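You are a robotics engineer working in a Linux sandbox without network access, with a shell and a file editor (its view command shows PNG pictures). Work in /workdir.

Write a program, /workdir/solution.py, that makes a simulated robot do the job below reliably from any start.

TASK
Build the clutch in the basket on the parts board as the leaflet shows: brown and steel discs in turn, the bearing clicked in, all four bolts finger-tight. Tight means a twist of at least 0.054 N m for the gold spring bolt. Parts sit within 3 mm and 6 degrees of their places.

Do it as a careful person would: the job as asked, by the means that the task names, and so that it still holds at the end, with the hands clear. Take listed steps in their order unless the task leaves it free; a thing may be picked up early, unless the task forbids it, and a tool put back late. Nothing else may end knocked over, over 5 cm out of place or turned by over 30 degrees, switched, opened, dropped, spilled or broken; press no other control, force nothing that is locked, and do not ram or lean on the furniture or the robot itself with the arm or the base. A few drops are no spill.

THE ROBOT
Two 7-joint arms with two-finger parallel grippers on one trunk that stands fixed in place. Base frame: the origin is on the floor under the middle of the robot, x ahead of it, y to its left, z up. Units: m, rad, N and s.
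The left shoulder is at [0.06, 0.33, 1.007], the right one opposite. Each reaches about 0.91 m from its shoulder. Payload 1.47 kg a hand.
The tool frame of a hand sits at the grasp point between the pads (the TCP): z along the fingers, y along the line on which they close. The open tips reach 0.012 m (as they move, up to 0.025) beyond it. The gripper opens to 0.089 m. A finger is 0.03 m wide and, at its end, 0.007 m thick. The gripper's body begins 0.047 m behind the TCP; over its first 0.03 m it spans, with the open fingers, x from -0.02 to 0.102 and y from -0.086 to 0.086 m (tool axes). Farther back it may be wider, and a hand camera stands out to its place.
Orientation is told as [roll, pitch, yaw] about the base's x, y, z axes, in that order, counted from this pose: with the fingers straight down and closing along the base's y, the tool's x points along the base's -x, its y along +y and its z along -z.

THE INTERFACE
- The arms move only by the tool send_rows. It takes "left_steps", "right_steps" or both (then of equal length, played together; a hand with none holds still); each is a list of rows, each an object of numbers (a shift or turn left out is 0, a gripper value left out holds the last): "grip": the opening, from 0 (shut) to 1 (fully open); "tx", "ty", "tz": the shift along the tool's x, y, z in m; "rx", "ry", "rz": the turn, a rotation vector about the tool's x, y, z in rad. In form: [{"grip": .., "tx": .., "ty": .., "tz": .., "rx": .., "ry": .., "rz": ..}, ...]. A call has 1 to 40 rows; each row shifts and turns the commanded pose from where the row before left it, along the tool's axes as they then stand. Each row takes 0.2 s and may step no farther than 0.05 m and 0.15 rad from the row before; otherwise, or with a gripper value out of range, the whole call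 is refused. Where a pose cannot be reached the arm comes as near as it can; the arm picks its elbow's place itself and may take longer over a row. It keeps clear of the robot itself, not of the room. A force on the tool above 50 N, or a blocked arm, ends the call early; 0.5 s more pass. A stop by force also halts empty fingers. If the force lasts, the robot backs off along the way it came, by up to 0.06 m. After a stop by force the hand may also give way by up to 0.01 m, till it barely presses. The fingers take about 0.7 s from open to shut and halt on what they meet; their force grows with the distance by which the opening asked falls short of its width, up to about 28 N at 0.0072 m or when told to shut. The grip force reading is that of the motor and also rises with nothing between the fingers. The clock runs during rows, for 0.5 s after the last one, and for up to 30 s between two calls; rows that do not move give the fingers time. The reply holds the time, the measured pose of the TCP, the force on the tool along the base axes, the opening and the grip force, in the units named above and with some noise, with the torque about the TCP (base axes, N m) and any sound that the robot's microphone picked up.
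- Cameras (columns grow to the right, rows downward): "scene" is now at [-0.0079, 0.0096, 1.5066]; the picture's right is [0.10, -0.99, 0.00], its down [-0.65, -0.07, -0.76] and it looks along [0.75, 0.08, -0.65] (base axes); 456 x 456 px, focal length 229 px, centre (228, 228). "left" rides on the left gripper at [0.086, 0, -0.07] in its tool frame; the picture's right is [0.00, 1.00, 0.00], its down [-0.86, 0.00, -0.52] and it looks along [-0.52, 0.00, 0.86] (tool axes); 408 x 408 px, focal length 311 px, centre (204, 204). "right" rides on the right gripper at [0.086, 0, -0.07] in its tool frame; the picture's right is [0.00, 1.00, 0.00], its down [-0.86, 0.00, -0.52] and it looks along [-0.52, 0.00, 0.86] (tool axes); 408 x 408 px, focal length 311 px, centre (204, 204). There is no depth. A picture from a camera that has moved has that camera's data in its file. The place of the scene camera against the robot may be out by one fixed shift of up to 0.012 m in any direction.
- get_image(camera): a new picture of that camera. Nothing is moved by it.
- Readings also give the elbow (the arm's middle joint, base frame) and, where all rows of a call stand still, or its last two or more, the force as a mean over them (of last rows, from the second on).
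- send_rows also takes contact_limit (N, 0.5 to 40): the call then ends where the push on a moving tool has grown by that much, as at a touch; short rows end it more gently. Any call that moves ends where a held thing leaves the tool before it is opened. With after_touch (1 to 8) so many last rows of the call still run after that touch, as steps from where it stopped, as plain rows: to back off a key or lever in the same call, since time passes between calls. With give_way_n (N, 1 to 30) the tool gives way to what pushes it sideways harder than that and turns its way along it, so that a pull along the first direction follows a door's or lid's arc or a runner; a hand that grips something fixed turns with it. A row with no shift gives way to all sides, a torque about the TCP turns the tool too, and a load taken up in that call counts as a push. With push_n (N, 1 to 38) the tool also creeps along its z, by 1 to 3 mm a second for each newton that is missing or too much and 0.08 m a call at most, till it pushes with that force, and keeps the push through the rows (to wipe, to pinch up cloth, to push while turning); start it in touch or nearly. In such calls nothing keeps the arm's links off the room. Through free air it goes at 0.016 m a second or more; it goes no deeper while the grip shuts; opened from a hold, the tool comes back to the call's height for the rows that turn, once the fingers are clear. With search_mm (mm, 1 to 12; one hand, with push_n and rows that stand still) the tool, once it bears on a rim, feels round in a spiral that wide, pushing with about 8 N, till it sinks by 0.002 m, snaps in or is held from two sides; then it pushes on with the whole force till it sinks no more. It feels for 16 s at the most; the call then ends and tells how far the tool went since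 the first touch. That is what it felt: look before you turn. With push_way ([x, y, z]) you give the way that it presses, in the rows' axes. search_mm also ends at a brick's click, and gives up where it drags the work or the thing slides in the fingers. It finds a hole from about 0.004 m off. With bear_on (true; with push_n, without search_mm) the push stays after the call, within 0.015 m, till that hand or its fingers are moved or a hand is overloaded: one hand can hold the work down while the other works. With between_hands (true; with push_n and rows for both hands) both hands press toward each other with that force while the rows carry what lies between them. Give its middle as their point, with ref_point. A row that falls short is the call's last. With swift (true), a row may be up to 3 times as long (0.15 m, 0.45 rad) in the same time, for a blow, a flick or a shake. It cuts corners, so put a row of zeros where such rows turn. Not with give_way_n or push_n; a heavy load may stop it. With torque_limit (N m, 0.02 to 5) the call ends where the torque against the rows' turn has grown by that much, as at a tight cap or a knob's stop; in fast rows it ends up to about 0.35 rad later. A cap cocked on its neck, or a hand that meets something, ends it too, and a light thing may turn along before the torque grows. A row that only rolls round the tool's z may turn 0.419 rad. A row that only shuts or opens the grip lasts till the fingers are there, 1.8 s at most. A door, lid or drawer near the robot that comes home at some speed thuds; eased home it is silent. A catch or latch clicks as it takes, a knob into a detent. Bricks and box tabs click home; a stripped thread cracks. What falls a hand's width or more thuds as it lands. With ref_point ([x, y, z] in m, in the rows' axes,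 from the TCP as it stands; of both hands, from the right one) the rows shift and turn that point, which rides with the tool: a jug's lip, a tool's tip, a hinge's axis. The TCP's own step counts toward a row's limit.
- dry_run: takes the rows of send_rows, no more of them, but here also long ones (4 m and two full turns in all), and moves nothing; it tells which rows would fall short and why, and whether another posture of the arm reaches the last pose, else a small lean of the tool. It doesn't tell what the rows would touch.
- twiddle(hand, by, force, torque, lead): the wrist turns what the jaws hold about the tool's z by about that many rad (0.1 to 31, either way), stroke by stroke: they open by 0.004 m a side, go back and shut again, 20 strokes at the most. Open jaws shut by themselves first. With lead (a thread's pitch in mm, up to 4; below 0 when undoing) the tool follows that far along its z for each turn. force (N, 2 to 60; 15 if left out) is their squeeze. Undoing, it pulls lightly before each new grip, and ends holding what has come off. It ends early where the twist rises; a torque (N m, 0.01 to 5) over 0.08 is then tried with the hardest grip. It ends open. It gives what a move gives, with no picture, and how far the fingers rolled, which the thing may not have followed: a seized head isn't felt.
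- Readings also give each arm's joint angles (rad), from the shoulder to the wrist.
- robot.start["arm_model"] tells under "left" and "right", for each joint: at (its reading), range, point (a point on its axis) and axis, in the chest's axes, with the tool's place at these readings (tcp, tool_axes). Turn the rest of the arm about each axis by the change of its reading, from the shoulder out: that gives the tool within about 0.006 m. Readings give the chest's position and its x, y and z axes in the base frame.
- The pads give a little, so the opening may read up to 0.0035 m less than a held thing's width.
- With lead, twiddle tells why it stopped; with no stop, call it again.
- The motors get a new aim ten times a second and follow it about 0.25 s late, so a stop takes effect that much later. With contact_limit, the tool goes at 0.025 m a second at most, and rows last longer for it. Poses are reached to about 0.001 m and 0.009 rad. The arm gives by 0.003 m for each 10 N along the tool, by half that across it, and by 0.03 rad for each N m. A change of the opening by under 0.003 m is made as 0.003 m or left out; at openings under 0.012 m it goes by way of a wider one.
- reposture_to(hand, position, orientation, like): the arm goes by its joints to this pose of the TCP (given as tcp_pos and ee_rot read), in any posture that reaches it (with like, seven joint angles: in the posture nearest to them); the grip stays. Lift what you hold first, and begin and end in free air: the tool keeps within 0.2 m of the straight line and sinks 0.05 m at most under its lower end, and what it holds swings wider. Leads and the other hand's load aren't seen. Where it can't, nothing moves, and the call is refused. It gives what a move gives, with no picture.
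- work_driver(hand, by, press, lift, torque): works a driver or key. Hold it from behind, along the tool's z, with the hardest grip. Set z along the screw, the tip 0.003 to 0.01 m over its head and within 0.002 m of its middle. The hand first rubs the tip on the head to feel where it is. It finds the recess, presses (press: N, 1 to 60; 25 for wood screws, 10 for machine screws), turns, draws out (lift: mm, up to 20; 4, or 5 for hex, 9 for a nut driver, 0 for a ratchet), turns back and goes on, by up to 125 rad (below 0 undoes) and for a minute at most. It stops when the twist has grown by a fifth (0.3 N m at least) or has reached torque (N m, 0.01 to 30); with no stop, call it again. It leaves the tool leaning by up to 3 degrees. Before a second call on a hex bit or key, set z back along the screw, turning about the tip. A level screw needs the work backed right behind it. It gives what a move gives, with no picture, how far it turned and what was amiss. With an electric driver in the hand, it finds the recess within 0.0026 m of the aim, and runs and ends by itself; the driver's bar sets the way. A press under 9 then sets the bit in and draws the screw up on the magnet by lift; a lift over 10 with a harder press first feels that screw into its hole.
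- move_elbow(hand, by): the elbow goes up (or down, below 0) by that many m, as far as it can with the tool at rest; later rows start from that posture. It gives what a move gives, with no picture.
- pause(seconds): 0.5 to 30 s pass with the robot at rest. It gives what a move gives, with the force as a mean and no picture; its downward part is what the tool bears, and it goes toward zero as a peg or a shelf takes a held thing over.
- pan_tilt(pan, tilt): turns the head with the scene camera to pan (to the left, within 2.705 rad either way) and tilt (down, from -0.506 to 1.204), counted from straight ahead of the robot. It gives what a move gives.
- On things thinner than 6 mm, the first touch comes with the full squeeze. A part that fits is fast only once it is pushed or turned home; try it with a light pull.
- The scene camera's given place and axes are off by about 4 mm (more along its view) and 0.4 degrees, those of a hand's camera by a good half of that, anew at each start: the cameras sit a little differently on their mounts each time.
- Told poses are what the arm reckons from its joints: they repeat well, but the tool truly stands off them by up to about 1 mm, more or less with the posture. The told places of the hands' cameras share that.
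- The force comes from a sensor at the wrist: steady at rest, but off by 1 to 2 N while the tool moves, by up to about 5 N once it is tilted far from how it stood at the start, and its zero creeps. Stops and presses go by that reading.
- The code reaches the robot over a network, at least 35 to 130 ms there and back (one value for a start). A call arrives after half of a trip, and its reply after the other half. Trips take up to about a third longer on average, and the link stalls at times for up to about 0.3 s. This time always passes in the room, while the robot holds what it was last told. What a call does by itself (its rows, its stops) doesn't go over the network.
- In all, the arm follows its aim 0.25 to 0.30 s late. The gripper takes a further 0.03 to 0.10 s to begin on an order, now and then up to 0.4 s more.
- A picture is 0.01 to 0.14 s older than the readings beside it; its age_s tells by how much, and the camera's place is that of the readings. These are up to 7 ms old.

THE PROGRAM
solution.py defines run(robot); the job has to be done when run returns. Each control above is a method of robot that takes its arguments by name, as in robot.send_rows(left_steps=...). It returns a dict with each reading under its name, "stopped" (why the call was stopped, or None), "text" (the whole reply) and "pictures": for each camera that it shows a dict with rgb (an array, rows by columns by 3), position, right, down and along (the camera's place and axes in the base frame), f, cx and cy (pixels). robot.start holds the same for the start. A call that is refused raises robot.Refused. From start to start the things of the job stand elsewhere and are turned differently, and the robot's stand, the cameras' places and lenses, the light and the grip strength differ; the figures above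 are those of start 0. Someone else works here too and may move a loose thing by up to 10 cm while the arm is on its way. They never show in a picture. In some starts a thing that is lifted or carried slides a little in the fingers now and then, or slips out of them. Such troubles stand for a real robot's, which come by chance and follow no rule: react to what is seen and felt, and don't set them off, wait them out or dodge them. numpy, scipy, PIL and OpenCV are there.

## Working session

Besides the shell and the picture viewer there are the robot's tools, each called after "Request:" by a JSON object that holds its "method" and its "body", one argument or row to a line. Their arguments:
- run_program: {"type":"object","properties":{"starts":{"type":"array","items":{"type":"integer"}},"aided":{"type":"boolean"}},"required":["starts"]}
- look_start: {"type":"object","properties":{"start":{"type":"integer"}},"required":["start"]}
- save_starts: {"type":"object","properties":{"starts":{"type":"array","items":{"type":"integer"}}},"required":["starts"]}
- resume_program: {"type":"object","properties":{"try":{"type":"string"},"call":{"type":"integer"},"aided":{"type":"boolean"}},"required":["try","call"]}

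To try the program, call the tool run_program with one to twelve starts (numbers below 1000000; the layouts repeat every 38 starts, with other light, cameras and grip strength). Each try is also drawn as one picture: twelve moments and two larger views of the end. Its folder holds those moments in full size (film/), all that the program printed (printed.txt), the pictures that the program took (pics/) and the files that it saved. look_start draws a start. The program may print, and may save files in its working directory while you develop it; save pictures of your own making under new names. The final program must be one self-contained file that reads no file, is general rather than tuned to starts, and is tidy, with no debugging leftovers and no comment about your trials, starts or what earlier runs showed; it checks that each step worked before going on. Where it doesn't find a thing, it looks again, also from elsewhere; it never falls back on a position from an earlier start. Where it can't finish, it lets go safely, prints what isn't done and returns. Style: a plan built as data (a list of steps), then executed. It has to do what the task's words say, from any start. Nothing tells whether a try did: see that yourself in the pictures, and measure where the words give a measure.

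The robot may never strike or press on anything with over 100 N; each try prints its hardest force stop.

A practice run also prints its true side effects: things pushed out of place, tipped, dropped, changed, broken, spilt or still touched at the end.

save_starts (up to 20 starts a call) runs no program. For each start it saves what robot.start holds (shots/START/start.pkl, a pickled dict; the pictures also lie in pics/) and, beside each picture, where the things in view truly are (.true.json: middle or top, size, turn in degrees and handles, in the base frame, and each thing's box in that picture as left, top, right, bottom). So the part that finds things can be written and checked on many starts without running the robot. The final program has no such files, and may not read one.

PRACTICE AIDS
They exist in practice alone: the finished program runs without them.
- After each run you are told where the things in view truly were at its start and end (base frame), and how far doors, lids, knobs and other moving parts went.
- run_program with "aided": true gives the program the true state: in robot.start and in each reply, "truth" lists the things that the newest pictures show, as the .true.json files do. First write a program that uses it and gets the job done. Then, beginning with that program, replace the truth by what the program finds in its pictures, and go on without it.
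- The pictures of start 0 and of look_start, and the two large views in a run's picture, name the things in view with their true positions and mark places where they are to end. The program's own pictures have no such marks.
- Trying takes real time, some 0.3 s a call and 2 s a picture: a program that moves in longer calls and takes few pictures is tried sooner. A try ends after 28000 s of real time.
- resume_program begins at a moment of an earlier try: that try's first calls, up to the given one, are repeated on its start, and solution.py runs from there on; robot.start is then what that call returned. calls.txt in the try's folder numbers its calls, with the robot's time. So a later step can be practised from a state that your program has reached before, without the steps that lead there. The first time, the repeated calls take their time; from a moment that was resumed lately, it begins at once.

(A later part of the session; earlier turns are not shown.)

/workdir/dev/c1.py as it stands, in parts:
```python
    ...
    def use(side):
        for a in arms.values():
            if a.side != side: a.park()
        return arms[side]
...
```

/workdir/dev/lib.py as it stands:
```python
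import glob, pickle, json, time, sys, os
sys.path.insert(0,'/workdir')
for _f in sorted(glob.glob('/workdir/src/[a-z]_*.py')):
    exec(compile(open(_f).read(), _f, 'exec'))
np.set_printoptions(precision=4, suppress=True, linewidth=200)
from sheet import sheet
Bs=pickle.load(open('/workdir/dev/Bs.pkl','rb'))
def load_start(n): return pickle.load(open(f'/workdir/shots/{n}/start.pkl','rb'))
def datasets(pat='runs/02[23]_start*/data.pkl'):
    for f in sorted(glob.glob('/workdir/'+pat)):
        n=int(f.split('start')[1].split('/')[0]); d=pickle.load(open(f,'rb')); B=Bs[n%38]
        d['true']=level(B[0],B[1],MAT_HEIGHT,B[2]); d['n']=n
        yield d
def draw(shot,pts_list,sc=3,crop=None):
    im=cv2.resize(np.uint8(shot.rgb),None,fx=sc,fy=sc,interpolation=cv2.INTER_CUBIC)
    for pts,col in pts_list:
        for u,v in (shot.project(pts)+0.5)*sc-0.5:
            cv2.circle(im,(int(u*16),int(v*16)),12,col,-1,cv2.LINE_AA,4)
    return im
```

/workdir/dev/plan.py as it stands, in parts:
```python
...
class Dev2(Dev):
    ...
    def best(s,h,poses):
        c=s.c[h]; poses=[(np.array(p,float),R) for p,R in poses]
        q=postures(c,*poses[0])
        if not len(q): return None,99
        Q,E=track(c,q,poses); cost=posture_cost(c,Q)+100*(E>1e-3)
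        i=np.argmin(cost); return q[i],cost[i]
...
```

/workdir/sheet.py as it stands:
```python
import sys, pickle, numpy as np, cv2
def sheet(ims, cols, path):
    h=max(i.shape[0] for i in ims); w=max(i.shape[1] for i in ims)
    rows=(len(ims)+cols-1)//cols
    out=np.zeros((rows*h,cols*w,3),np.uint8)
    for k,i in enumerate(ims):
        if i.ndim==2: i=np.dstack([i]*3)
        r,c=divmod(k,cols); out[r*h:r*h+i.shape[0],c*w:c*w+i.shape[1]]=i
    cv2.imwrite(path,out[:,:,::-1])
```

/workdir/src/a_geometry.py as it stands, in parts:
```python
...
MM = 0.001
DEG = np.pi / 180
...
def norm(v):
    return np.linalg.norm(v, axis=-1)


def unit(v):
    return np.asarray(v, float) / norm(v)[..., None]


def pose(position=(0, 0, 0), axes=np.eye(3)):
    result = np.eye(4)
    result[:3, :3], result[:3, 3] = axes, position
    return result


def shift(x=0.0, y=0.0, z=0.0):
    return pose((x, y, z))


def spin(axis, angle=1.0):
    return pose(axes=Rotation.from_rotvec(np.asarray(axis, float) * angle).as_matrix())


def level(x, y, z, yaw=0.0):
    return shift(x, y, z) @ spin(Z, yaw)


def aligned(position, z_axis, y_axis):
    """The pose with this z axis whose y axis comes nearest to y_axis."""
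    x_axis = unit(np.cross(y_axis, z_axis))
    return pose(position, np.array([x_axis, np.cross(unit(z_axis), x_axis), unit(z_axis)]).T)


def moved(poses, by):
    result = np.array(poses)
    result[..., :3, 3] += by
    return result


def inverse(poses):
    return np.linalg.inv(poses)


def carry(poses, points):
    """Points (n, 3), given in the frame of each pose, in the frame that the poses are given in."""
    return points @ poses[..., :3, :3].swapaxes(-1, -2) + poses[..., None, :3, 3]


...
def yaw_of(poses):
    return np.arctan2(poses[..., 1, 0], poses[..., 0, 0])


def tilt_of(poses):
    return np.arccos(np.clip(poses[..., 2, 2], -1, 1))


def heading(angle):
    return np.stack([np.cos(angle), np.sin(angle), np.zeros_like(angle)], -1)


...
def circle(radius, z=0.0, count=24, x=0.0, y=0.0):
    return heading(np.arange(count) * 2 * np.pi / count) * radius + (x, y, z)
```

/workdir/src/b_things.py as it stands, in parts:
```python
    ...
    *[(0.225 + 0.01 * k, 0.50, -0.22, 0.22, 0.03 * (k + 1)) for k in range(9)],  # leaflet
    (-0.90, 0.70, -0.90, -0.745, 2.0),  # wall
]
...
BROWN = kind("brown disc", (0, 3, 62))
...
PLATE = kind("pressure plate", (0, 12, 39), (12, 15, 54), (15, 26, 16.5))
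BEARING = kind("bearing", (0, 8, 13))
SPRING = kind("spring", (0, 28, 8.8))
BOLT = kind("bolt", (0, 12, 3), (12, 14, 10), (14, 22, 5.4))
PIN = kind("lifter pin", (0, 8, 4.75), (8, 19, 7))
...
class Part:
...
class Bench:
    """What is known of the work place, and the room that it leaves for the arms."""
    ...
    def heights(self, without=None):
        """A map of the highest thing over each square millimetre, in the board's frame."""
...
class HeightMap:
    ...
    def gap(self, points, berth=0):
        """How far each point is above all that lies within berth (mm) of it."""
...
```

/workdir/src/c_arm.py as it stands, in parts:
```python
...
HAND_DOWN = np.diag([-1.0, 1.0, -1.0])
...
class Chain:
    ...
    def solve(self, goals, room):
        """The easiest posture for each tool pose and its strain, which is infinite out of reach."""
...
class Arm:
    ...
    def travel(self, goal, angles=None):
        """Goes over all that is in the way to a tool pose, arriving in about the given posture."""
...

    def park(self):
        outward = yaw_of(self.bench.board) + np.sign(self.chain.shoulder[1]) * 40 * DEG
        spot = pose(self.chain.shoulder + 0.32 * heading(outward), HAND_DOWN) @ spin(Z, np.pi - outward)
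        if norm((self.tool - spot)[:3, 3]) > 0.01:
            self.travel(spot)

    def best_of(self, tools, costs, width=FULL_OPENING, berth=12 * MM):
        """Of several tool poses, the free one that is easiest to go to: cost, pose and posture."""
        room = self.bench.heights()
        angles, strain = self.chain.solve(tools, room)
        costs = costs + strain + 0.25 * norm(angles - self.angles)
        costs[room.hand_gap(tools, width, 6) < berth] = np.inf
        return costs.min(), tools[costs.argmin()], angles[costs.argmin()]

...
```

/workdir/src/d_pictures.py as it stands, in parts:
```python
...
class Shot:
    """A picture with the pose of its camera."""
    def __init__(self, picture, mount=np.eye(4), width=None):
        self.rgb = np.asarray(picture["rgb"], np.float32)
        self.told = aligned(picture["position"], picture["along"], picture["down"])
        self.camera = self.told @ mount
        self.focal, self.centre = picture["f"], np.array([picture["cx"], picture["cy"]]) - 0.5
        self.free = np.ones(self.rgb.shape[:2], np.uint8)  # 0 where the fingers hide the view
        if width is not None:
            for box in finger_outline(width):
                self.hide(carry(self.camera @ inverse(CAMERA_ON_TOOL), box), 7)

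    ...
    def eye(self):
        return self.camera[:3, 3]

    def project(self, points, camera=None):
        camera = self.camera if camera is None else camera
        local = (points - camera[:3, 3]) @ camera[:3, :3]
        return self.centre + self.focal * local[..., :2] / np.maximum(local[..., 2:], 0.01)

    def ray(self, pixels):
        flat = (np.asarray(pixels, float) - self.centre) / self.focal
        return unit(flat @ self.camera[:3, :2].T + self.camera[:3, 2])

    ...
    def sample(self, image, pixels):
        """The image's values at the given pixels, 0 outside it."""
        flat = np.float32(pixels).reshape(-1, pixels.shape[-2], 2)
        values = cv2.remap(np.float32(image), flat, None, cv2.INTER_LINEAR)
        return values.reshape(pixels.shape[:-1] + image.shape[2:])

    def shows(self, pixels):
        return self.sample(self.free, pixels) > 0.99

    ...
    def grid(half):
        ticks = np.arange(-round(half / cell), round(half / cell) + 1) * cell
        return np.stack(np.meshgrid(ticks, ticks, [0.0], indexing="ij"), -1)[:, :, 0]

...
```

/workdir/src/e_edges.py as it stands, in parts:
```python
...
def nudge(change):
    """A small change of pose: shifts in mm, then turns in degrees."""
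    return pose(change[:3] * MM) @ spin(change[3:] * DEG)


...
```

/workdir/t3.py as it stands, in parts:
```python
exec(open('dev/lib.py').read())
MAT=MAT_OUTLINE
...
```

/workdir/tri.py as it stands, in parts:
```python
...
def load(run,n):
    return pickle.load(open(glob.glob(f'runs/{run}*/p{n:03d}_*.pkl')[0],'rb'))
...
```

```bash
cd /workdir; python - <<'EOF'
s=open('src/c_arm.py').read()
a=s.index('    def park(self):'); b=s.index('    def best_of(')
s=s[:a]+'''    def park(self):
        """Takes the hand out of the other arm's way."""
        inward = np.arange(0, 70, 10) * DEG
        ways = yaw_of(self.bench.board) + np.sign(self.chain.shoulder[1]) * (45 * DEG - inward)
        spots = np.array([pose(self.chain.shoulder + 0.32 * heading(way), HAND_DOWN) @ spin(Z, np.pi - way) for way in ways])
        _, spot, angles = self.best_of(spots, 5 * inward)
        if norm((self.tool - spot)[:3, 3]) > 0.1:
            self.travel(spot, angles)

'''+s[b:]
open('src/c_arm.py','w').write(s)
s=open('src/b_things.py').read()
s=s.replace("(-0.90, 0.70, -0.90, -0.745, 2.0)","(-0.90, 0.70, -0.90, -0.72, 2.0)")
open('src/b_things.py','w').write(s)
s=open('dev/lib.py').read()
s=s.replace("runs/02[23]_start*","runs/02[234]_start*").replace("        yield d","        if d['log']: yield d")
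s+='''
KINDS={'red clutch spring':SPRING,'gold spring bolt':BOLT,'black lifter pin':PIN,'blue release bearing':BEARING,'four-cup pressure plate':PLATE}
def cal_shots(d,tags):
    cal=pickle.load(open('/workdir/dev/cal.pkl','rb'))
    for e in d['log']:
        if e['tag'] in tags and (d['n'],e['side']) in cal:
            b,m=cal[d['n'],e['side']]; s=Shot(e['pic'],m,e['width']); s.e=e; s.board=level(*b[:3,3],yaw_of(d['true'])); s.off=b[:3,3]-d['true'][:3,3]
            yield s
'''
open('dev/lib.py','w').write(s)
EOF
python t3.py | tail -14 | cut -c1-150; cat > t5.py <<'EOF'
exec(open('dev/lib.py').read())
import matplotlib; matplotlib.use('Agg'); import matplotlib.pyplot as plt
rng=np.random.default_rng(0)
P={k:[] for k in ('wood','table','rail','mat',*[k.name for k in KINDS.values()])}
for d in datasets():
  for side in ('left','right'):
    sh=[s for s in cal_shots(d,('calib','survey','close')) if s.e['side']==side]
    def samp(s,pts):
        px=s.project(pts); ok=s.shows(px); return s.sample(cv2.GaussianBlur(s.rgb,None,0.7),px)[ok]
    ring=circle(0.125,-0.002,100); ring=ring[ring[:,0]<0.12]
    w=np.vstack([samp(s,carry(s.board,ring)) for s in sh if s.e['tag']=='calib']); ref=np.median(np.log(w+4)-np.log(w[:,1:2]+4),0)
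    print(d['n'],side[0],np.round(ref[[0,2]],2),end='; ')
    def add(k,c):
        if len(c): l=np.log(c+4); P[k].append(np.c_[(l-l[:,1:2]-ref)[:,[0,2]],c[:,1]])
    for s in sh:
        if s.e['tag']=='calib': continue
        r=lambda xs,ys,z:carry(s.board,np.c_[rng.uniform(*xs,150),rng.uniform(*ys,150),[z]*150])
        add('wood',samp(s,r((-0.145,-0.12),(-0.34,0.1),-0.002))); add('table',samp(s,r((-0.19,0.19),(-0.5,-0.37),-0.014))); add('rail',samp(s,r((-0.105,-0.085),(-0.3,-0.13),0.016)))
        for t in s.e['truth']:
            if t['name'] in KINDS and t['tilt']==0:
                k=KINDS[t['name']]; c=np.array(t['centre'])+s.off
                pts={SPRING:circle(.005,0,12),BOLT:np.vstack([circle(.007,.003,12),circle(.003,.009,6)]),PIN:circle(.003,.005,12),BEARING:circle(.0088,.004,24),PLATE:circle(.045,.002,12)}[k]
                add(k.name,samp(s,pts+c))
fig,ax=plt.subplots(1,3,figsize=(21,8))
for k,col in zip(P,('tan','green','saddlebrown','k','red','gold','k','b','gray')):
    if P[k]:
        a=np.vstack(P[k]); a=a[rng.permutation(len(a))[:3000]]; ax[0].plot(a[:,0],a[:,1],'.',ms=2,color=col,label=k); ax[1].plot(a[:,2],a[:,1],'.',ms=2,color=col); ax[2].plot(a[:,2],a[:,0],'.',ms=2,color=col)
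ax[0].legend(); ax[0].set_xlim(-.7,1.8); [a.grid() for a in ax]; plt.tight_layout(); plt.savefig('v/a.png',dpi=80)
EOF
python t5.py
```

```text
45 l q 0.99 0.93 err [ 0.3 -0.6  0.1] [ 0.02 -0.01 -0.04] mount [ 0.4 -1.   0.5] [-0.02 -0.   -0.01] max [0.09 0.09 0.13 0.05] 0.84
45 r q 0.97 0.83 err [ 1.5 -0.9 -0.1] [ 0.08 -0.1  -0.19] mount [-1.2  0.1 -0.9] [-0.12 -0.13 -0.05] max [0.11 0.15 0.26 0.06] 0.68
48 l q 0.98 0.92 err [ 0.5 -1.4 -0.2] [ 0.02 -0.17  0.09] mount [-0.9  1.7 -0.6] [-0.08 -0.08 -0.02] max [0.09 0.13 0.14 0.05] 0.86
48 r q 0.96 0.89 err [-0.8 -0.9 -0.2] [-0.1   0.02  0.14] mount [-1.  -1.1 -1.8] [ 0.36 -0.14  0.05] max [0.32 0.3  0.22 0.06] 0.83
51 l q 0.96 0.84 err [-0.   1.9 -0.4] [ 0.15 -0.05  0.09] mount [-0.8  2.1 -2.4] [ 0.16 -0.07 -0.01] max [0.13 0.19 0.63 0.1 ] 0.69
51 r q 0.98 0.90 err [-0.1  0.6 -0. ] [-0.03 -0.12 -0.04] mount [-2.6 -0.6 -0.9] [-0.15 -0.11  0.03] max [0.21 0.25 0.44 0.04] 0.9
54 l q 0.96 0.94 err [-0.1 -1.   0.3] [-0.06 -0.02  0.13] mount [-0.8 -0.3  2.5] [-0.13  0.01  0.03] max [0.11 0.2  0.26 0.05] 0.91
54 r q 0.99 0.95 err [ 0.9 -0.8 -0.3] [-0.04  0.02 -0.11] mount [-1.3  0.2 -2.4] [-0.14 -0.33 -0.14] max [0.13 0.16 0.18 0.02] 0.92
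65 l q 0.97 0.93 err [ 0.5  1.3 -0.1] [ 0.   -0.07 -0.03] mount [-0.6  1.9  0.5] [-0.09  0.13  0.1 ] max [0.12 0.06 0.47 0.03] 0.88
65 r q 0.95 0.89 err [-1.   1.5 -0.1] [ 0.06 -0.02  0.1 ] mount [0.7 1.4 0.1] [-0.17 -0.09 -0.07] max [0.22 0.16 0.18 0.06] 0.82
70 l q 0.98 0.91 err [-0.9  0.7 -0.3] [-0.03 -0.04  0.09] mount [-1.  -0.7 -3.4] [ 0.13 -0.05  0.01] max [0.14 0.06 0.43 0.07] 0.85
70 r q 0.97 0.85 err [-0.6 -0.4  0.2] [-0.01  0.    0.1 ] mount [ 0.5 -1.7  0.9] [-0.16  0.02  0.01] max [0.16 0.09 0.35 0.11] 0.69
72 l q 0.98 0.88 err [-0.2  0.8 -0.4] [ 0.01  0.01 -0.05] mount [-2.3  0.8 -4.1] [ 0.3  -0.14 -0.01] max [0.18 0.23 0.3  0.1 ] 0.83
72 r q 0.97 0.84 err [-1.3  0.   0. ] [-0.11  0.06 -0.06] mount [0.4 0.3 0.6] [-0.13  0.01 -0.  ] max [0.18 0.12 0.48 0.05] 0.72Traceback (most recent call last):
  File "/workdir/t5.py", line 2, in <module>
    import matplotlib; matplotlib.use('Agg'); import matplotlib.pyplot as plt
    ^^^^^^^^^^^^^^^^^
ModuleNotFoundError: No module named 'matplotlib'
```

```bash
cd /workdir; python - <<'EOF'
s=open('t5.py').read()
s=s.replace("import matplotlib; matplotlib.use('Agg'); import matplotlib.pyplot as plt\n","")
s=s[:s.index('fig,ax=')]+'''
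pickle.dump(P,open('dev/colours.pkl','wb'))
def panel(ix,iy,xr,yr):
    im=np.full((700,700,3),255,np.uint8)
    f=lambda x,y:(int((x-xr[0])/(xr[1]-xr[0])*700),int(700-(y-yr[0])/(yr[1]-yr[0])*700))
    for x in np.arange(xr[0],xr[1],0.2 if xr[1]<9 else 50): cv2.line(im,f(x,yr[0]),f(x,yr[1]),(220,220,220)); cv2.putText(im,'%.1f'%x,(f(x,0)[0],695),0,0.4,(0,0,0))
    for y in np.arange(yr[0],yr[1],0.2): cv2.line(im,f(xr[0],y),f(xr[1],y),(220,220,220)); cv2.putText(im,'%.1f'%y,(0,f(0,y)[1]),0,0.4,(0,0,0))
    for k,col in zip(P,((210,180,140),(0,160,0),(139,69,19),(0,0,0),(255,0,0),(230,200,0),(0,0,0),(0,0,255),(170,170,170))):
        if P[k]:
            a=np.vstack(P[k]); a=a[rng.permutation(len(a))[:2500]]
            for r in a: cv2.circle(im,f(r[ix],r[iy]),1,col,-1)
    return im
sheet([panel(0,1,(-1.2,1.6),(-1.2,1.4)),panel(2,1,(0,260),(-1.2,1.4)),panel(2,0,(0,260),(-1.2,1.6))],3,'v/a.png')
'''
open('t5.py','w').write(s)
EOF
python t5.py
```

```text
2 l [ 0.17 -0.32]; 2 r [ 0.2  -0.32]; 10 l [ 0.24 -0.37]; 10 r [ 0.23 -0.35]; 12 l [ 0.17 -0.29]; 12 r [ 0.19 -0.29]; 13 l [ 0.22 -0.32]; 13 r [ 0.21 -0.32]; 16 l [ 0.19 -0.29]; 16 r [ 0.21 -0.32]; 17 l [ 0.18 -0.32]; 17 r [ 0.21 -0.33]; 24 l [ 0.2  -0.34]; 24 r [ 0.18 -0.31]; 27 l [ 0.23 -0.35]; 27 r [ 0.22 -0.32]; 32 l [ 0.13 -0.26]; 32 r [ 0.17 -0.32]; 34 l [ 0.19 -0.29]; 34 r [ 0.16 -0.3 ]; 7 l [ 0.17 -0.32]; 7 r [ 0.17 -0.3 ]; 45 l [ 0.22 -0.35]; 45 r [ 0.22 -0.37]; 48 l [ 0.17 -0.33]; 48 r [ 0.19 -0.33]; 51 l [ 0.21 -0.34]; 51 r [ 0.17 -0.31]; 54 l [ 0.2  -0.33]; 54 r [ 0.19 -0.34]; 65 l [ 0.19 -0.36]; 65 r [ 0.19 -0.36]; 70 l [ 0.22 -0.33]; 70 r [ 0.17 -0.32]; 72 l [ 0.25 -0.35]; 72 r [ 0.22 -0.31]; 
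```

View /workdir/v/a.png

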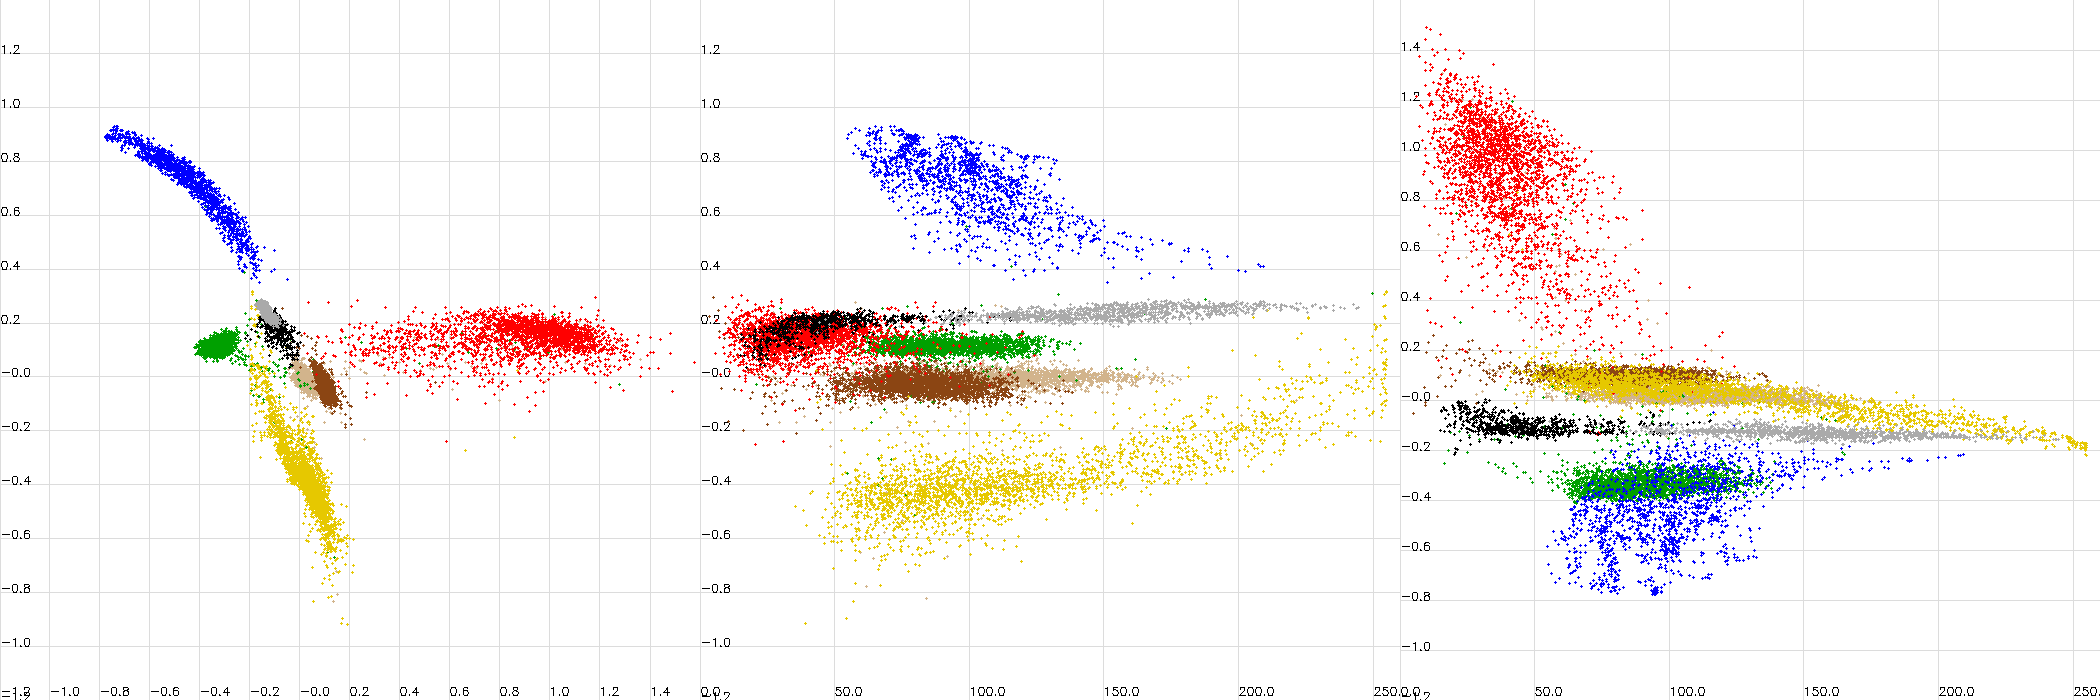

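```bash
cd /workdir; cat > src/f_parts.py <<'EOF'


# --------------------------------------------------------------------------- finding parts by colour and shape

def ramp(values, zero, one):
    return np.clip((values - zero) / (one - zero), 0, 1)


def colour_map(shot, kind):
    """How much each pixel has the colour of this kind of part, from 0 to 1."""
    red, green, blue = np.moveaxis(cv2.GaussianBlur(shot.rgb, None, 0.6) + 4, -1, 0)
    warm, cool = np.log(red / green) - shot.wood[0], np.log(blue / green) - shot.wood[1]
    gray = ramp(np.hypot(warm + 0.12, cool - 0.22), 0.17, 0.09)
    if kind is SPRING:
        return ramp(warm, 0.15, 0.5) * ramp(cool, -0.2, -0.1)
    if kind is BEARING:
        return ramp(cool, 0.38, 0.62) * ramp(warm, -0.15, -0.25)
    if kind is BROWN:
        return ramp(warm, 0.03, 0.13) * ramp(cool, 0.02, -0.08)
    around = np.float32(cv2.medianBlur(np.uint8(np.minimum(green, 255)), 71))
    if kind is BOLT:
        yellow = ramp(cool + 1.2 * np.clip(warm, -0.12, 0.15), -0.08, -0.24) * ramp(warm, -0.24, -0.18)
        glare = ramp(green / around, 1.25, 1.5) * ramp(green, 170, 210) * ramp(cool, 0.17, 0.08)
        return np.maximum(yellow, glare) * ramp(green, 18, 30)
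    if kind is PIN:
        return np.maximum(gray * ramp(green / around, 1.0, 0.7), ramp(green / around, 0.5, 0.3) * ramp(cool, -0.02, 0.06))
    return gray * ramp(green, 45, 65)
EOF
python - <<'EOF'
s=open('/workdir/src/d_pictures.py').read()
s=s.replace('''        self.free = np.ones''','''        self.wood = np.array([0.2, -0.33])  # log of red and of blue over green
        self.free = np.ones''')
open('/workdir/src/d_pictures.py','w').write(s)
EOF
cat > t5.py <<'EOF'
exec(open('dev/lib.py').read())
ims=[]
for d in datasets('runs/024_start*/data.pkl'):
    for s in cal_shots(d,('close',)):
        t=s.e['target']; k=KINDS[t['name']]
        if k.name not in sys.argv[1:]: continue
        u,v=s.project(np.array(t['centre'])+s.off).astype(int)
        if min(u,v)<40 or max(u,v)>360: continue
        m=colour_map(s,k)
        im=np.vstack([np.uint8(s.rgb)[v-40:v+40,u-40:u+40][::-1,::-1],np.repeat(np.uint8(255*m[v-40:v+40,u-40:u+40][::-1,::-1])[...,None],3,2)])
        ims.append(cv2.resize(np.ascontiguousarray(im),None,fx=1.25,fy=1.25,interpolation=cv2.INTER_CUBIC))
sheet(ims,17,'v/a.png')
EOF
python t5.py bolt "lifter pin" bearing
```

```text
(no output)
```

View /workdir/v/a.png

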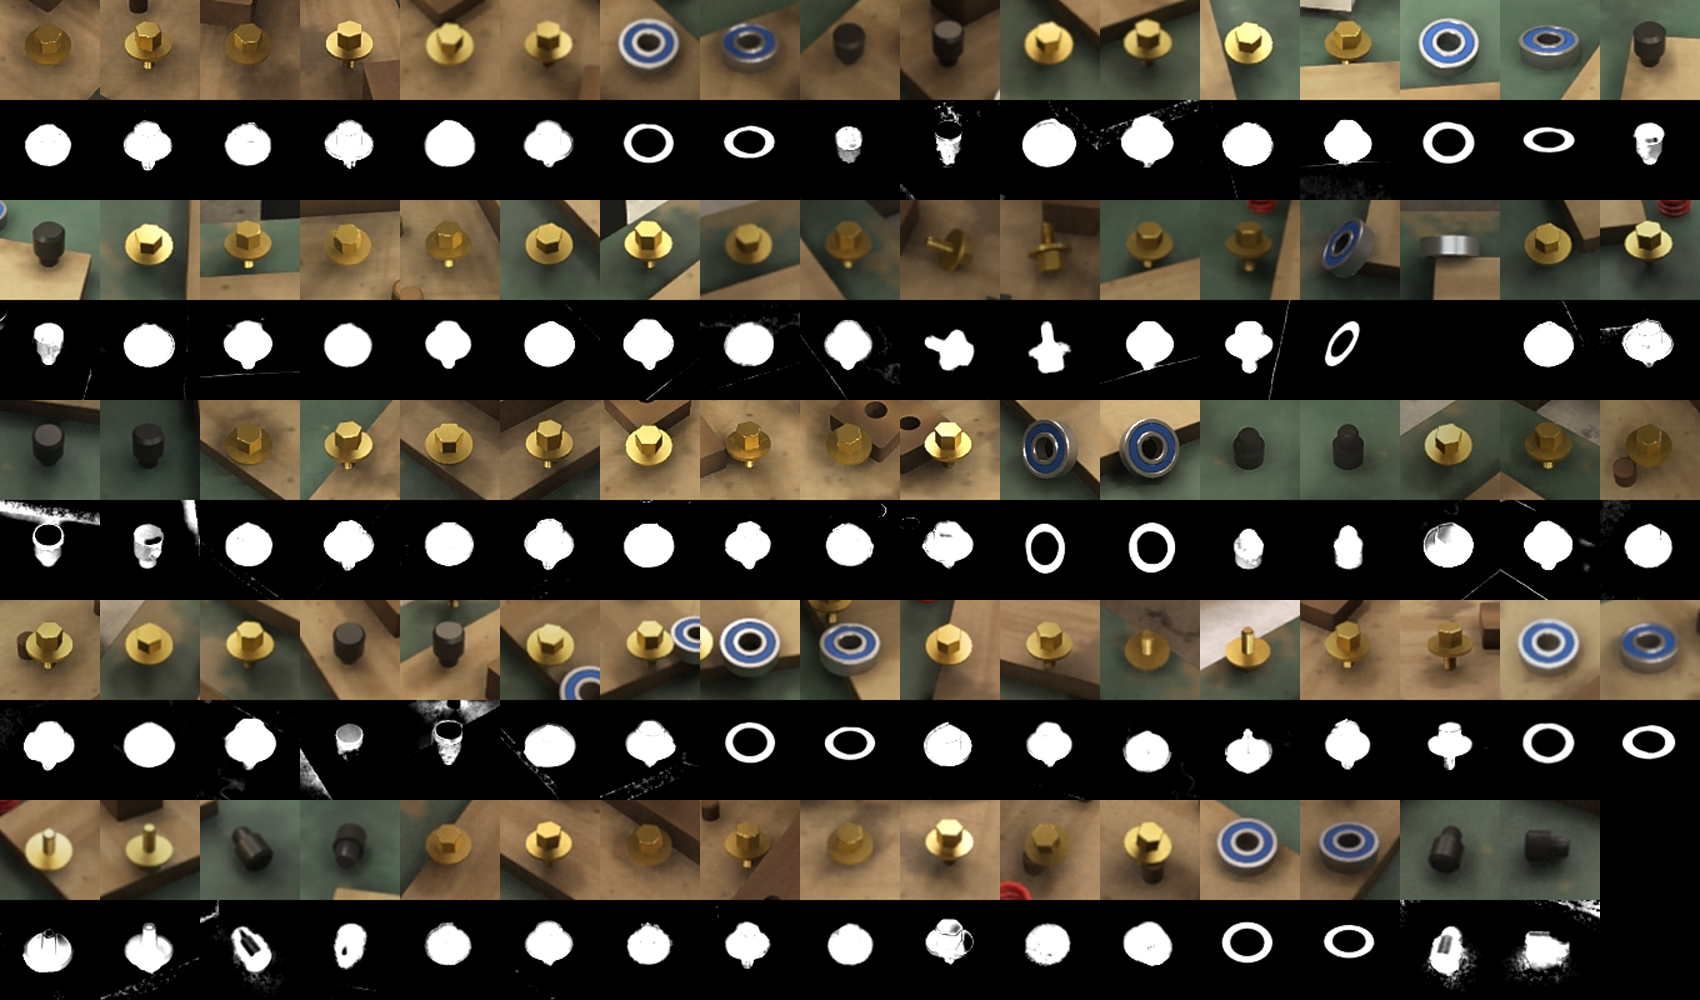

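```bash
cd /workdir; cat >> dev/lib.py <<'EOF'
def wood_of(shots):
    ring=circle(0.115,-0.002,100); ring=ring[ring[:,1]<0.1]
    w=[]
    for s in shots:
        px=s.project(carry(s.board,ring)); w.append(s.sample(cv2.GaussianBlur(s.rgb,None,0.7),px)[s.shows(px)])
    w=np.vstack(w)+4
    return np.median(np.log(w[:,::2]/w[:,1:2]),0)
def all_shots(d,tags):
    woods={side:wood_of([s for s in cal_shots(d,('calib',)) if s.e['side']==side]) for side in ('left','right')}
    out=list(cal_shots(d,tags))
    for s in out: s.wood=woods[s.e['side']]
    return out
EOF
cat > t6.py <<'EOF'
exec(open('dev/lib.py').read())
ims=[]
for d in datasets():
    for s in all_shots(d,('close',)):
        t=s.e['target']; k=KINDS[t['name']]
        if k is not PIN: continue
        u,v=s.project(np.array(t['centre'])+s.off).astype(int)
        red, green, blue = np.moveaxis(cv2.GaussianBlur(s.rgb, None, 0.8) + 4, -1, 0)
        warm, cool = np.log(red / green) - s.wood[0], np.log(blue / green) - s.wood[1]
        around = np.float32(cv2.medianBlur(np.uint8(np.minimum(green, 255)), 71))
        c=lambda a:a[v-35:v+35,u-35:u+35][::-1,::-1]
        g=lambda a:np.repeat(np.uint8(255*c(a))[...,None],3,2)
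        im=np.vstack([c(np.uint8(s.rgb)),g(ramp(warm,-0.4,0.15)),g(ramp(cool,-0.05,0.3)),g(ramp(green/around,0,1.3)),g(colour_map(s,PIN))])
        ims.append(cv2.resize(np.ascontiguousarray(im),None,fx=1.4,fy=1.4,interpolation=cv2.INTER_CUBIC))
sheet(ims,20,'v/a.png')
EOF
python t6.py
```

```text
(no output)
```

View /workdir/v/a.png

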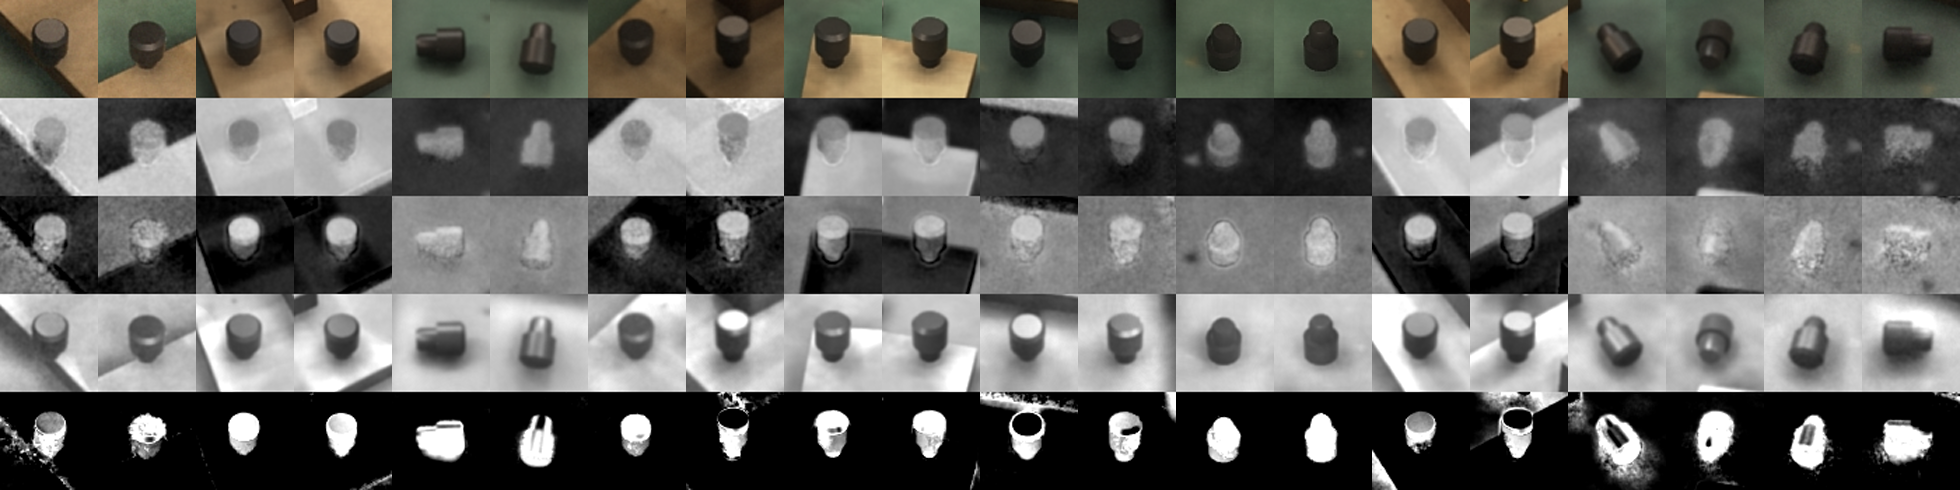

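```bash
cd /workdir; python - <<'EOF'
s=open('src/f_parts.py').read()
s=s.replace('''        return np.maximum(gray * ramp(green / around, 1.0, 0.7), ramp(green / around, 0.5, 0.3) * ramp(cool, -0.02, 0.06))
    return gray * ramp(green, 45, 65)
''','''        dark = ramp(green / around, 0.8, 0.3)
        return ramp(warm, -0.27, -0.18) * ramp(cool + 0.13 * dark, 0.08, 0.19) * ramp(green / around, 1.7, 1.4)
    return ramp(np.hypot(warm + 0.13, cool - 0.23), 0.17, 0.09) * ramp(green, 45, 65)


def solid_map(shot, kind):
    """The colour map with its specks taken out and its gaps and holes filled."""
    colour = colour_map(shot, kind) * shot.free
    brush = cv2.getStructuringElement(cv2.MORPH_ELLIPSE, (5, 5))
    if kind is SPRING:
        colour = cv2.morphologyEx(colour, cv2.MORPH_CLOSE, brush, iterations=2)
    filled = np.zeros(colour.shape, np.uint8)
    for outline in cv2.findContours(np.uint8(colour > 0.5), cv2.RETR_EXTERNAL, cv2.CHAIN_APPROX_NONE)[0]:
        if len(outline) < 330 or kind is PLATE:
            cv2.drawContours(filled, [outline], 0, 1, -1)
    return cv2.morphologyEx(np.maximum(colour, cv2.erode(filled, brush[1:4, 1:4])), cv2.MORPH_OPEN, brush)


def outside(shot, shape, where, pixels):
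    """How far (px) each pixel lies outside the silhouette of a shape."""
    distances = []
    for rims in shot.project(carry(where, shape.reshape(-1, 3))).reshape(len(shape), -1, 2):
        hull = rims[cv2.convexHull(np.float32(rims), returnPoints=False)[:, 0]]
        normals = unit(np.roll(hull, -1, 0) - hull + 1e-12)[:, ::-1] * (1, -1)
        distances.append((pixels @ normals.T - (hull * normals).sum(1)).max(1))
    return np.min(distances, 0)


def meeting_point(shots, pixels, near, trust=0.002):
    """The point nearest to the rays through these pixels, drawn a little toward a guess."""
    across = [np.eye(3) - np.outer(ray, ray) for ray in (shot.ray(pixel) for shot, pixel in zip(shots, pixels))]
    pull = np.diag([0, 0, trust])
    return np.linalg.solve(sum(across) + pull, sum(a @ shot.eye for a, shot in zip(across, shots)) + pull @ near)


def along_axis(middle, axis, kind):
    """The pose of a part with this middle and axis."""
    return aligned(middle - unit(axis) * kind.length / 2, axis, np.cross(axis, X + 0.01 * Y + 0.001 * Z))


class Patch:
    """The piece of a picture that holds one small part."""

    def __init__(self, shot, kind, middle, room):
        self.shot, self.kind = shot, kind
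        self.shape = kind.rims() if kind is not BEARING else SEAL.rims() + 7.8 * MM * Z
        half = int(shot.focal * 23 * MM / norm(middle - shot.eye))
        offsets = np.stack(np.meshgrid(*[np.arange(-half, half + 1)] * 2), -1).reshape(-1, 2)
        pixels = np.round(shot.project(middle)) + offsets[norm(offsets) <= half]
        depths = norm(middle - shot.eye) - np.arange(12, 70, 3)[:, None] * MM
        hidden = room.gap(shot.eye + shot.ray(pixels)[:, None] * depths).min(1) < 0 if room else False
        self.pixels = pixels[shot.shows(pixels) & ~np.asarray(hidden)]
        self.colour = shot.sample(solid_map(shot, kind), self.pixels) if len(self.pixels) else np.zeros(0)

    def drawn(self, where, blur=1.0, every=1):
        return 1 / (1 + np.exp(np.clip(outside(self.shot, self.shape, where, self.pixels[::every]) / blur, -20, 20)))

    def centre(self, weights, every=1):
        return weights @ self.pixels[::every] / (weights.sum() + 1e-9)

    def overlap(self, where):
        """The share that silhouette and colour have in common, close round the silhouette."""
        distance = outside(self.shot, self.shape, where, self.pixels)
        return self.colour[distance < 0].sum() / (np.maximum(self.colour, distance < 0)[distance < 6].sum() + 1e-9)


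def polish(patches, where, freedoms, blur=0.6, every=1):
    """Moves a part along the given freedoms (rows of shifts and turns) to fit the patches best."""
    middle = shift(*where[:3, 3] + where[:3, 2] * patches[0].kind.length / 2)

    def placed(values):
        return middle @ nudge(values @ freedoms) @ inverse(middle) @ where

    def misses(values):
        return np.concatenate([patch.drawn(placed(values), blur, every) - patch.colour[::every] for patch in patches]
                              + [0.02 * values])

    fit = least_squares(misses, np.zeros(len(freedoms)), method="lm", ftol=1e-3, max_nfev=60)
    return placed(fit.x), fit.cost * every


def any_pose(patches, middle):
    """The pose of a small part that lies in any way, from pictures taken from different sides."""
    kind, shots = patches[0].kind, [patch.shot for patch in patches]
    seen = meeting_point(shots, [patch.centre(patch.colour) for patch in patches], middle)
    tilts = range(0, 91 if kind in (SPRING, BEARING) else 181, 30)
    axes = [Z * np.cos(tilt * DEG) + heading(azimuth) * np.sin(tilt * DEG) for tilt in tilts
            for azimuth in np.linspace(0, 2 * np.pi, round(1 + 11 * np.sin(tilt * DEG)), endpoint=False)]
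    guesses = []
    for axis in axes:
        where = along_axis(seen, axis, kind)
        where = moved(where, seen - meeting_point(shots, [p.centre(p.drawn(where, 1, 3), 3) for p in patches], seen))
        guesses.append((sum(((p.drawn(where, 1, 3) - p.colour[::3]) ** 2).sum() for p in patches), where))
    fits = []
    for _, where in sorted(guesses, key=lambda guess: guess[0])[:6]:
        turns = np.hstack([np.zeros((2, 3)), 6 * where[:3, :2].T])
        fits.append(polish(patches, where, np.vstack([np.eye(6)[:3], turns]), 0.8, 3))
    return min(fits, key=lambda fit: fit[1])[0]
''')
s=s.replace("    gray = ramp(np.hypot(warm + 0.12, cool - 0.22), 0.17, 0.09)\n","")
open('src/f_parts.py','w').write(s)
s=open('src/b_things.py').read()
s=s.replace('''SPRING = kind(''','''SEAL = kind("bearing's blue seal", (0, 0.2, 10.8))
SPRING = kind(''')
open('src/b_things.py','w').write(s)
EOF
cat > t7.py <<'EOF'
exec(open('dev/lib.py').read())
rng=np.random.default_rng(0)
R={}
for d in datasets():
    S=all_shots(d,('close',))
    for a,b in zip(S[::2],S[1::2]):
        t=a.e['target']; k=KINDS[t['name']]
        if k is PLATE or (len(sys.argv)>1 and k.name not in sys.argv[1:]): continue
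        now=[x for x in b.e['truth'] if x['name']==t['name'] and norm(np.array(x['centre'])-t['centre'])<0.003]
        room=Bench(a.board).heights(); c=np.array(t['centre'])+a.off
        t0=time.process_time()
        g=c+rng.normal(0,0.002,3)
        P=[Patch(s,k,g,room) for s in (a,b)]
        w=any_pose(P,g); part=Part(k,w)
        tilt=tilt_of(w)/DEG; ov=[p.overlap(w) for p in P]
        err=(part.middle-c)*1e3
        R.setdefault(k.name,[]).append([*err,tilt if t['tilt']==0 else 0,min(ov)])
        if t['tilt']!=0 or tilt>7 or norm(err)>2.5 or min(ov)<0.75:
            print(d['n'],a.e['side'][0]+b.e['side'][0],k.name,'true',t['tilt'],t['yaw'],'fit tilt %.0f az %.0f'%(tilt,np.degrees(np.arctan2(w[1,2],w[0,2]))),np.round(err,1),np.round(ov,2),len(now),'%.1fs'%(time.process_time()-t0))
for k,v in R.items(): v=np.array(v); print(k,len(v),'med',np.median(v,0).round(2),'mad',(1.48*np.median(abs(v-np.median(v,0)),0)).round(2))
EOF
python t7.py
```

```text
2 rr bolt true 0 67.0 fit tilt 2 az -103 [1.  0.6 0. ] [0.66 0.92] 1 1.0s
2 rr lifter pin true 0 10.0 fit tilt 12 az 49 [-0.5  0.  -0.3] [0.77 0.85] 1 0.7s
12 rr spring true 90 90.0 fit tilt 80 az 179 [0.6 0.3 0.8] [0.94 0.91] 1 0.4s
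12 rr bolt true 180 -123.0 fit tilt 9 az 29 [-0.7 -0.9 -4.1] [0.93 0.88] 1 1.1s
12 rr bolt true 0 -26.0 fit tilt 7 az -81 [-0.2  0.2  0.9] [0.9  0.92] 1 1.1s
12 rr lifter pin true 0 -124.0 fit tilt 14 az -46 [-1.1  1.5 -0.9] [0.79 0.72] 1 1.0s
17 ll bolt true 133 105.0 fit tilt 133 az -117 [0.5 0.2 1.1] [0.89 0.85] 1 0.9s
17 ll bolt true 0 13.0 fit tilt 16 az -165 [ 1.2 -0.1  2. ] [0.89 0.87] 1 1.0s
17 ll spring true 90 -92.0 fit tilt 91 az 178 [0.6 0.2 0.9] [0.89 0.93] 1 0.4s
17 ll lifter pin true 90 -178.0 fit tilt 97 az -91 [0.4 0.5 1.3] [0.78 0.78] 1 1.1s
45 rr lifter pin true 0 -143.0 fit tilt 164 az -140 [-0.1  0.4  6.3] [0.79 0.7 ] 1 0.8s
45 rr bolt true 0 -174.0 fit tilt 14 az -78 [-0.1  0.6  2.5] [0.84 0.85] 1 1.0s
48 ll spring true 90 -41.0 fit tilt 87 az 47 [ 0.2 -0.1  0.1] [0.86 0.85] 1 0.6s
48 ll bolt true 0 -163.0 fit tilt 9 az -109 [-0.   0.3  1.3] [0.91 0.93] 1 0.9s
48 ll lifter pin true 0 72.0 fit tilt 17 az 147 [ 1.2 -0.5  0.2] [0.8  0.68] 1 0.7s
51 ll bolt true 122 157.0 fit tilt 122 az 108 [ 0.1 -0.4  0.3] [0.84 0.82] 1 1.0s
51 rr bearing true 47 36.0 fit tilt 26 az -87 [ -167.3   821.6 -1179.9] [0.08 0.  ] 1 0.3s
51 rr bolt true 0 -89.0 fit tilt 16 az -62 [-0.5  0.7  1.3] [0.89 0.88] 1 0.6s
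51 rr lifter pin true 0 -171.0 fit tilt 27 az -40 [-2.4  2.6 -0.1] [0.68 0.67] 1 1.0s
54 rr bolt true 0 -70.0 fit tilt 7 az -44 [-0.3  0.3  0.6] [0.92 0.91] 1 0.7s
54 rr bearing true 49 -118.0 fit tilt 50 az -91 [0.2 0.2 0.4] [0.97 0.97] 0 0.4s
54 rr lifter pin true 180 24.0 fit tilt 166 az -135 [-0.1  0.1  1.1] [0.78 0.74] 1 0.6s
65 rr bolt true 0 -180.0 fit tilt 7 az -124 [ 0.8 -0.6  1.8] [0.92 0.91] 1 0.9s
65 rr lifter pin true 0 -95.0 fit tilt 154 az 57 [-1.  -1.8 10.2] [0.72 0.6 ] 1 0.8s
65 rr spring true 90 0.0 fit tilt 89 az 89 [0.7 0.5 0.7] [0.92 0.92] 1 0.5s
70 ll spring true 90 -91.0 fit tilt 86 az -180 [ 0.7 -0.8 -0.5] [0.86 0.89] 1 0.6s
70 ll bolt true 180 -160.0 fit tilt 174 az 146 [ 0.8 -0.5 -0.3] [0.92 0.88] 1 0.8s
70 rr bolt true 180 -174.0 fit tilt 173 az 74 [ 0.2 -0.7  0.4] [0.83 0.85] 1 0.8s
70 rr lifter pin true 90 1.0 fit tilt 97 az -86 [-0.1  0.6  1.5] [0.71 0.85] 1 0.7s
72 rr bolt true 12 -33.0 fit tilt 16 az -116 [-0.4  0.6  1.3] [0.93 0.92] 1 1.1s
72 rr spring true 0 -1.0 fit tilt 48 az 107 [-27.4  54.9  -6. ] [0. 0.] 0 2.3s
72 rr lifter pin true 90 117.0 fit tilt 40 az -106 [-0.5  2.7 -1.6] [0.69 0.7 ] 1 0.8s
bolt 40 med [ 0.17 -0.01  0.68  3.19  0.9 ] mad [0.36 0.42 0.56 2.57 0.03]
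spring 40 med [0.16 0.19 0.15 2.67 0.9 ] mad [0.41 0.33 0.7  1.11 0.02]
lifter pin 10 med [-0.31  0.47  0.68 13.01  0.71] mad [ 0.65  1.03  1.35 19.26  0.05]
bearing 9 med [0.12 0.16 0.51 1.16 0.95] mad [0.7  0.2  0.39 1.2  0.02]
```

```bash
cd /workdir; cat > t6.py <<'EOF'
exec(open('dev/lib.py').read())
ims=[]
for d in datasets():
    for s in all_shots(d,('close',)):
        t=s.e['target']; k=KINDS[t['name']]
        if k is not PIN: continue
        u,v=s.project(np.array(t['centre'])+s.off).astype(int)
        c=lambda a:a[v-28:v+28,u-28:u+28][::-1,::-1]
        g=lambda a:np.repeat(np.uint8(255*c(a))[...,None],3,2)
        im=np.vstack([c(np.uint8(255*(s.rgb/255)**0.7)),g(solid_map(s,PIN))])
        ims.append(cv2.resize(np.ascontiguousarray(im),None,fx=3.2,fy=3.2,interpolation=cv2.INTER_CUBIC))
sheet(ims,10,'v/a.png')
EOF
python t6.py
```

```text
(no output)
```

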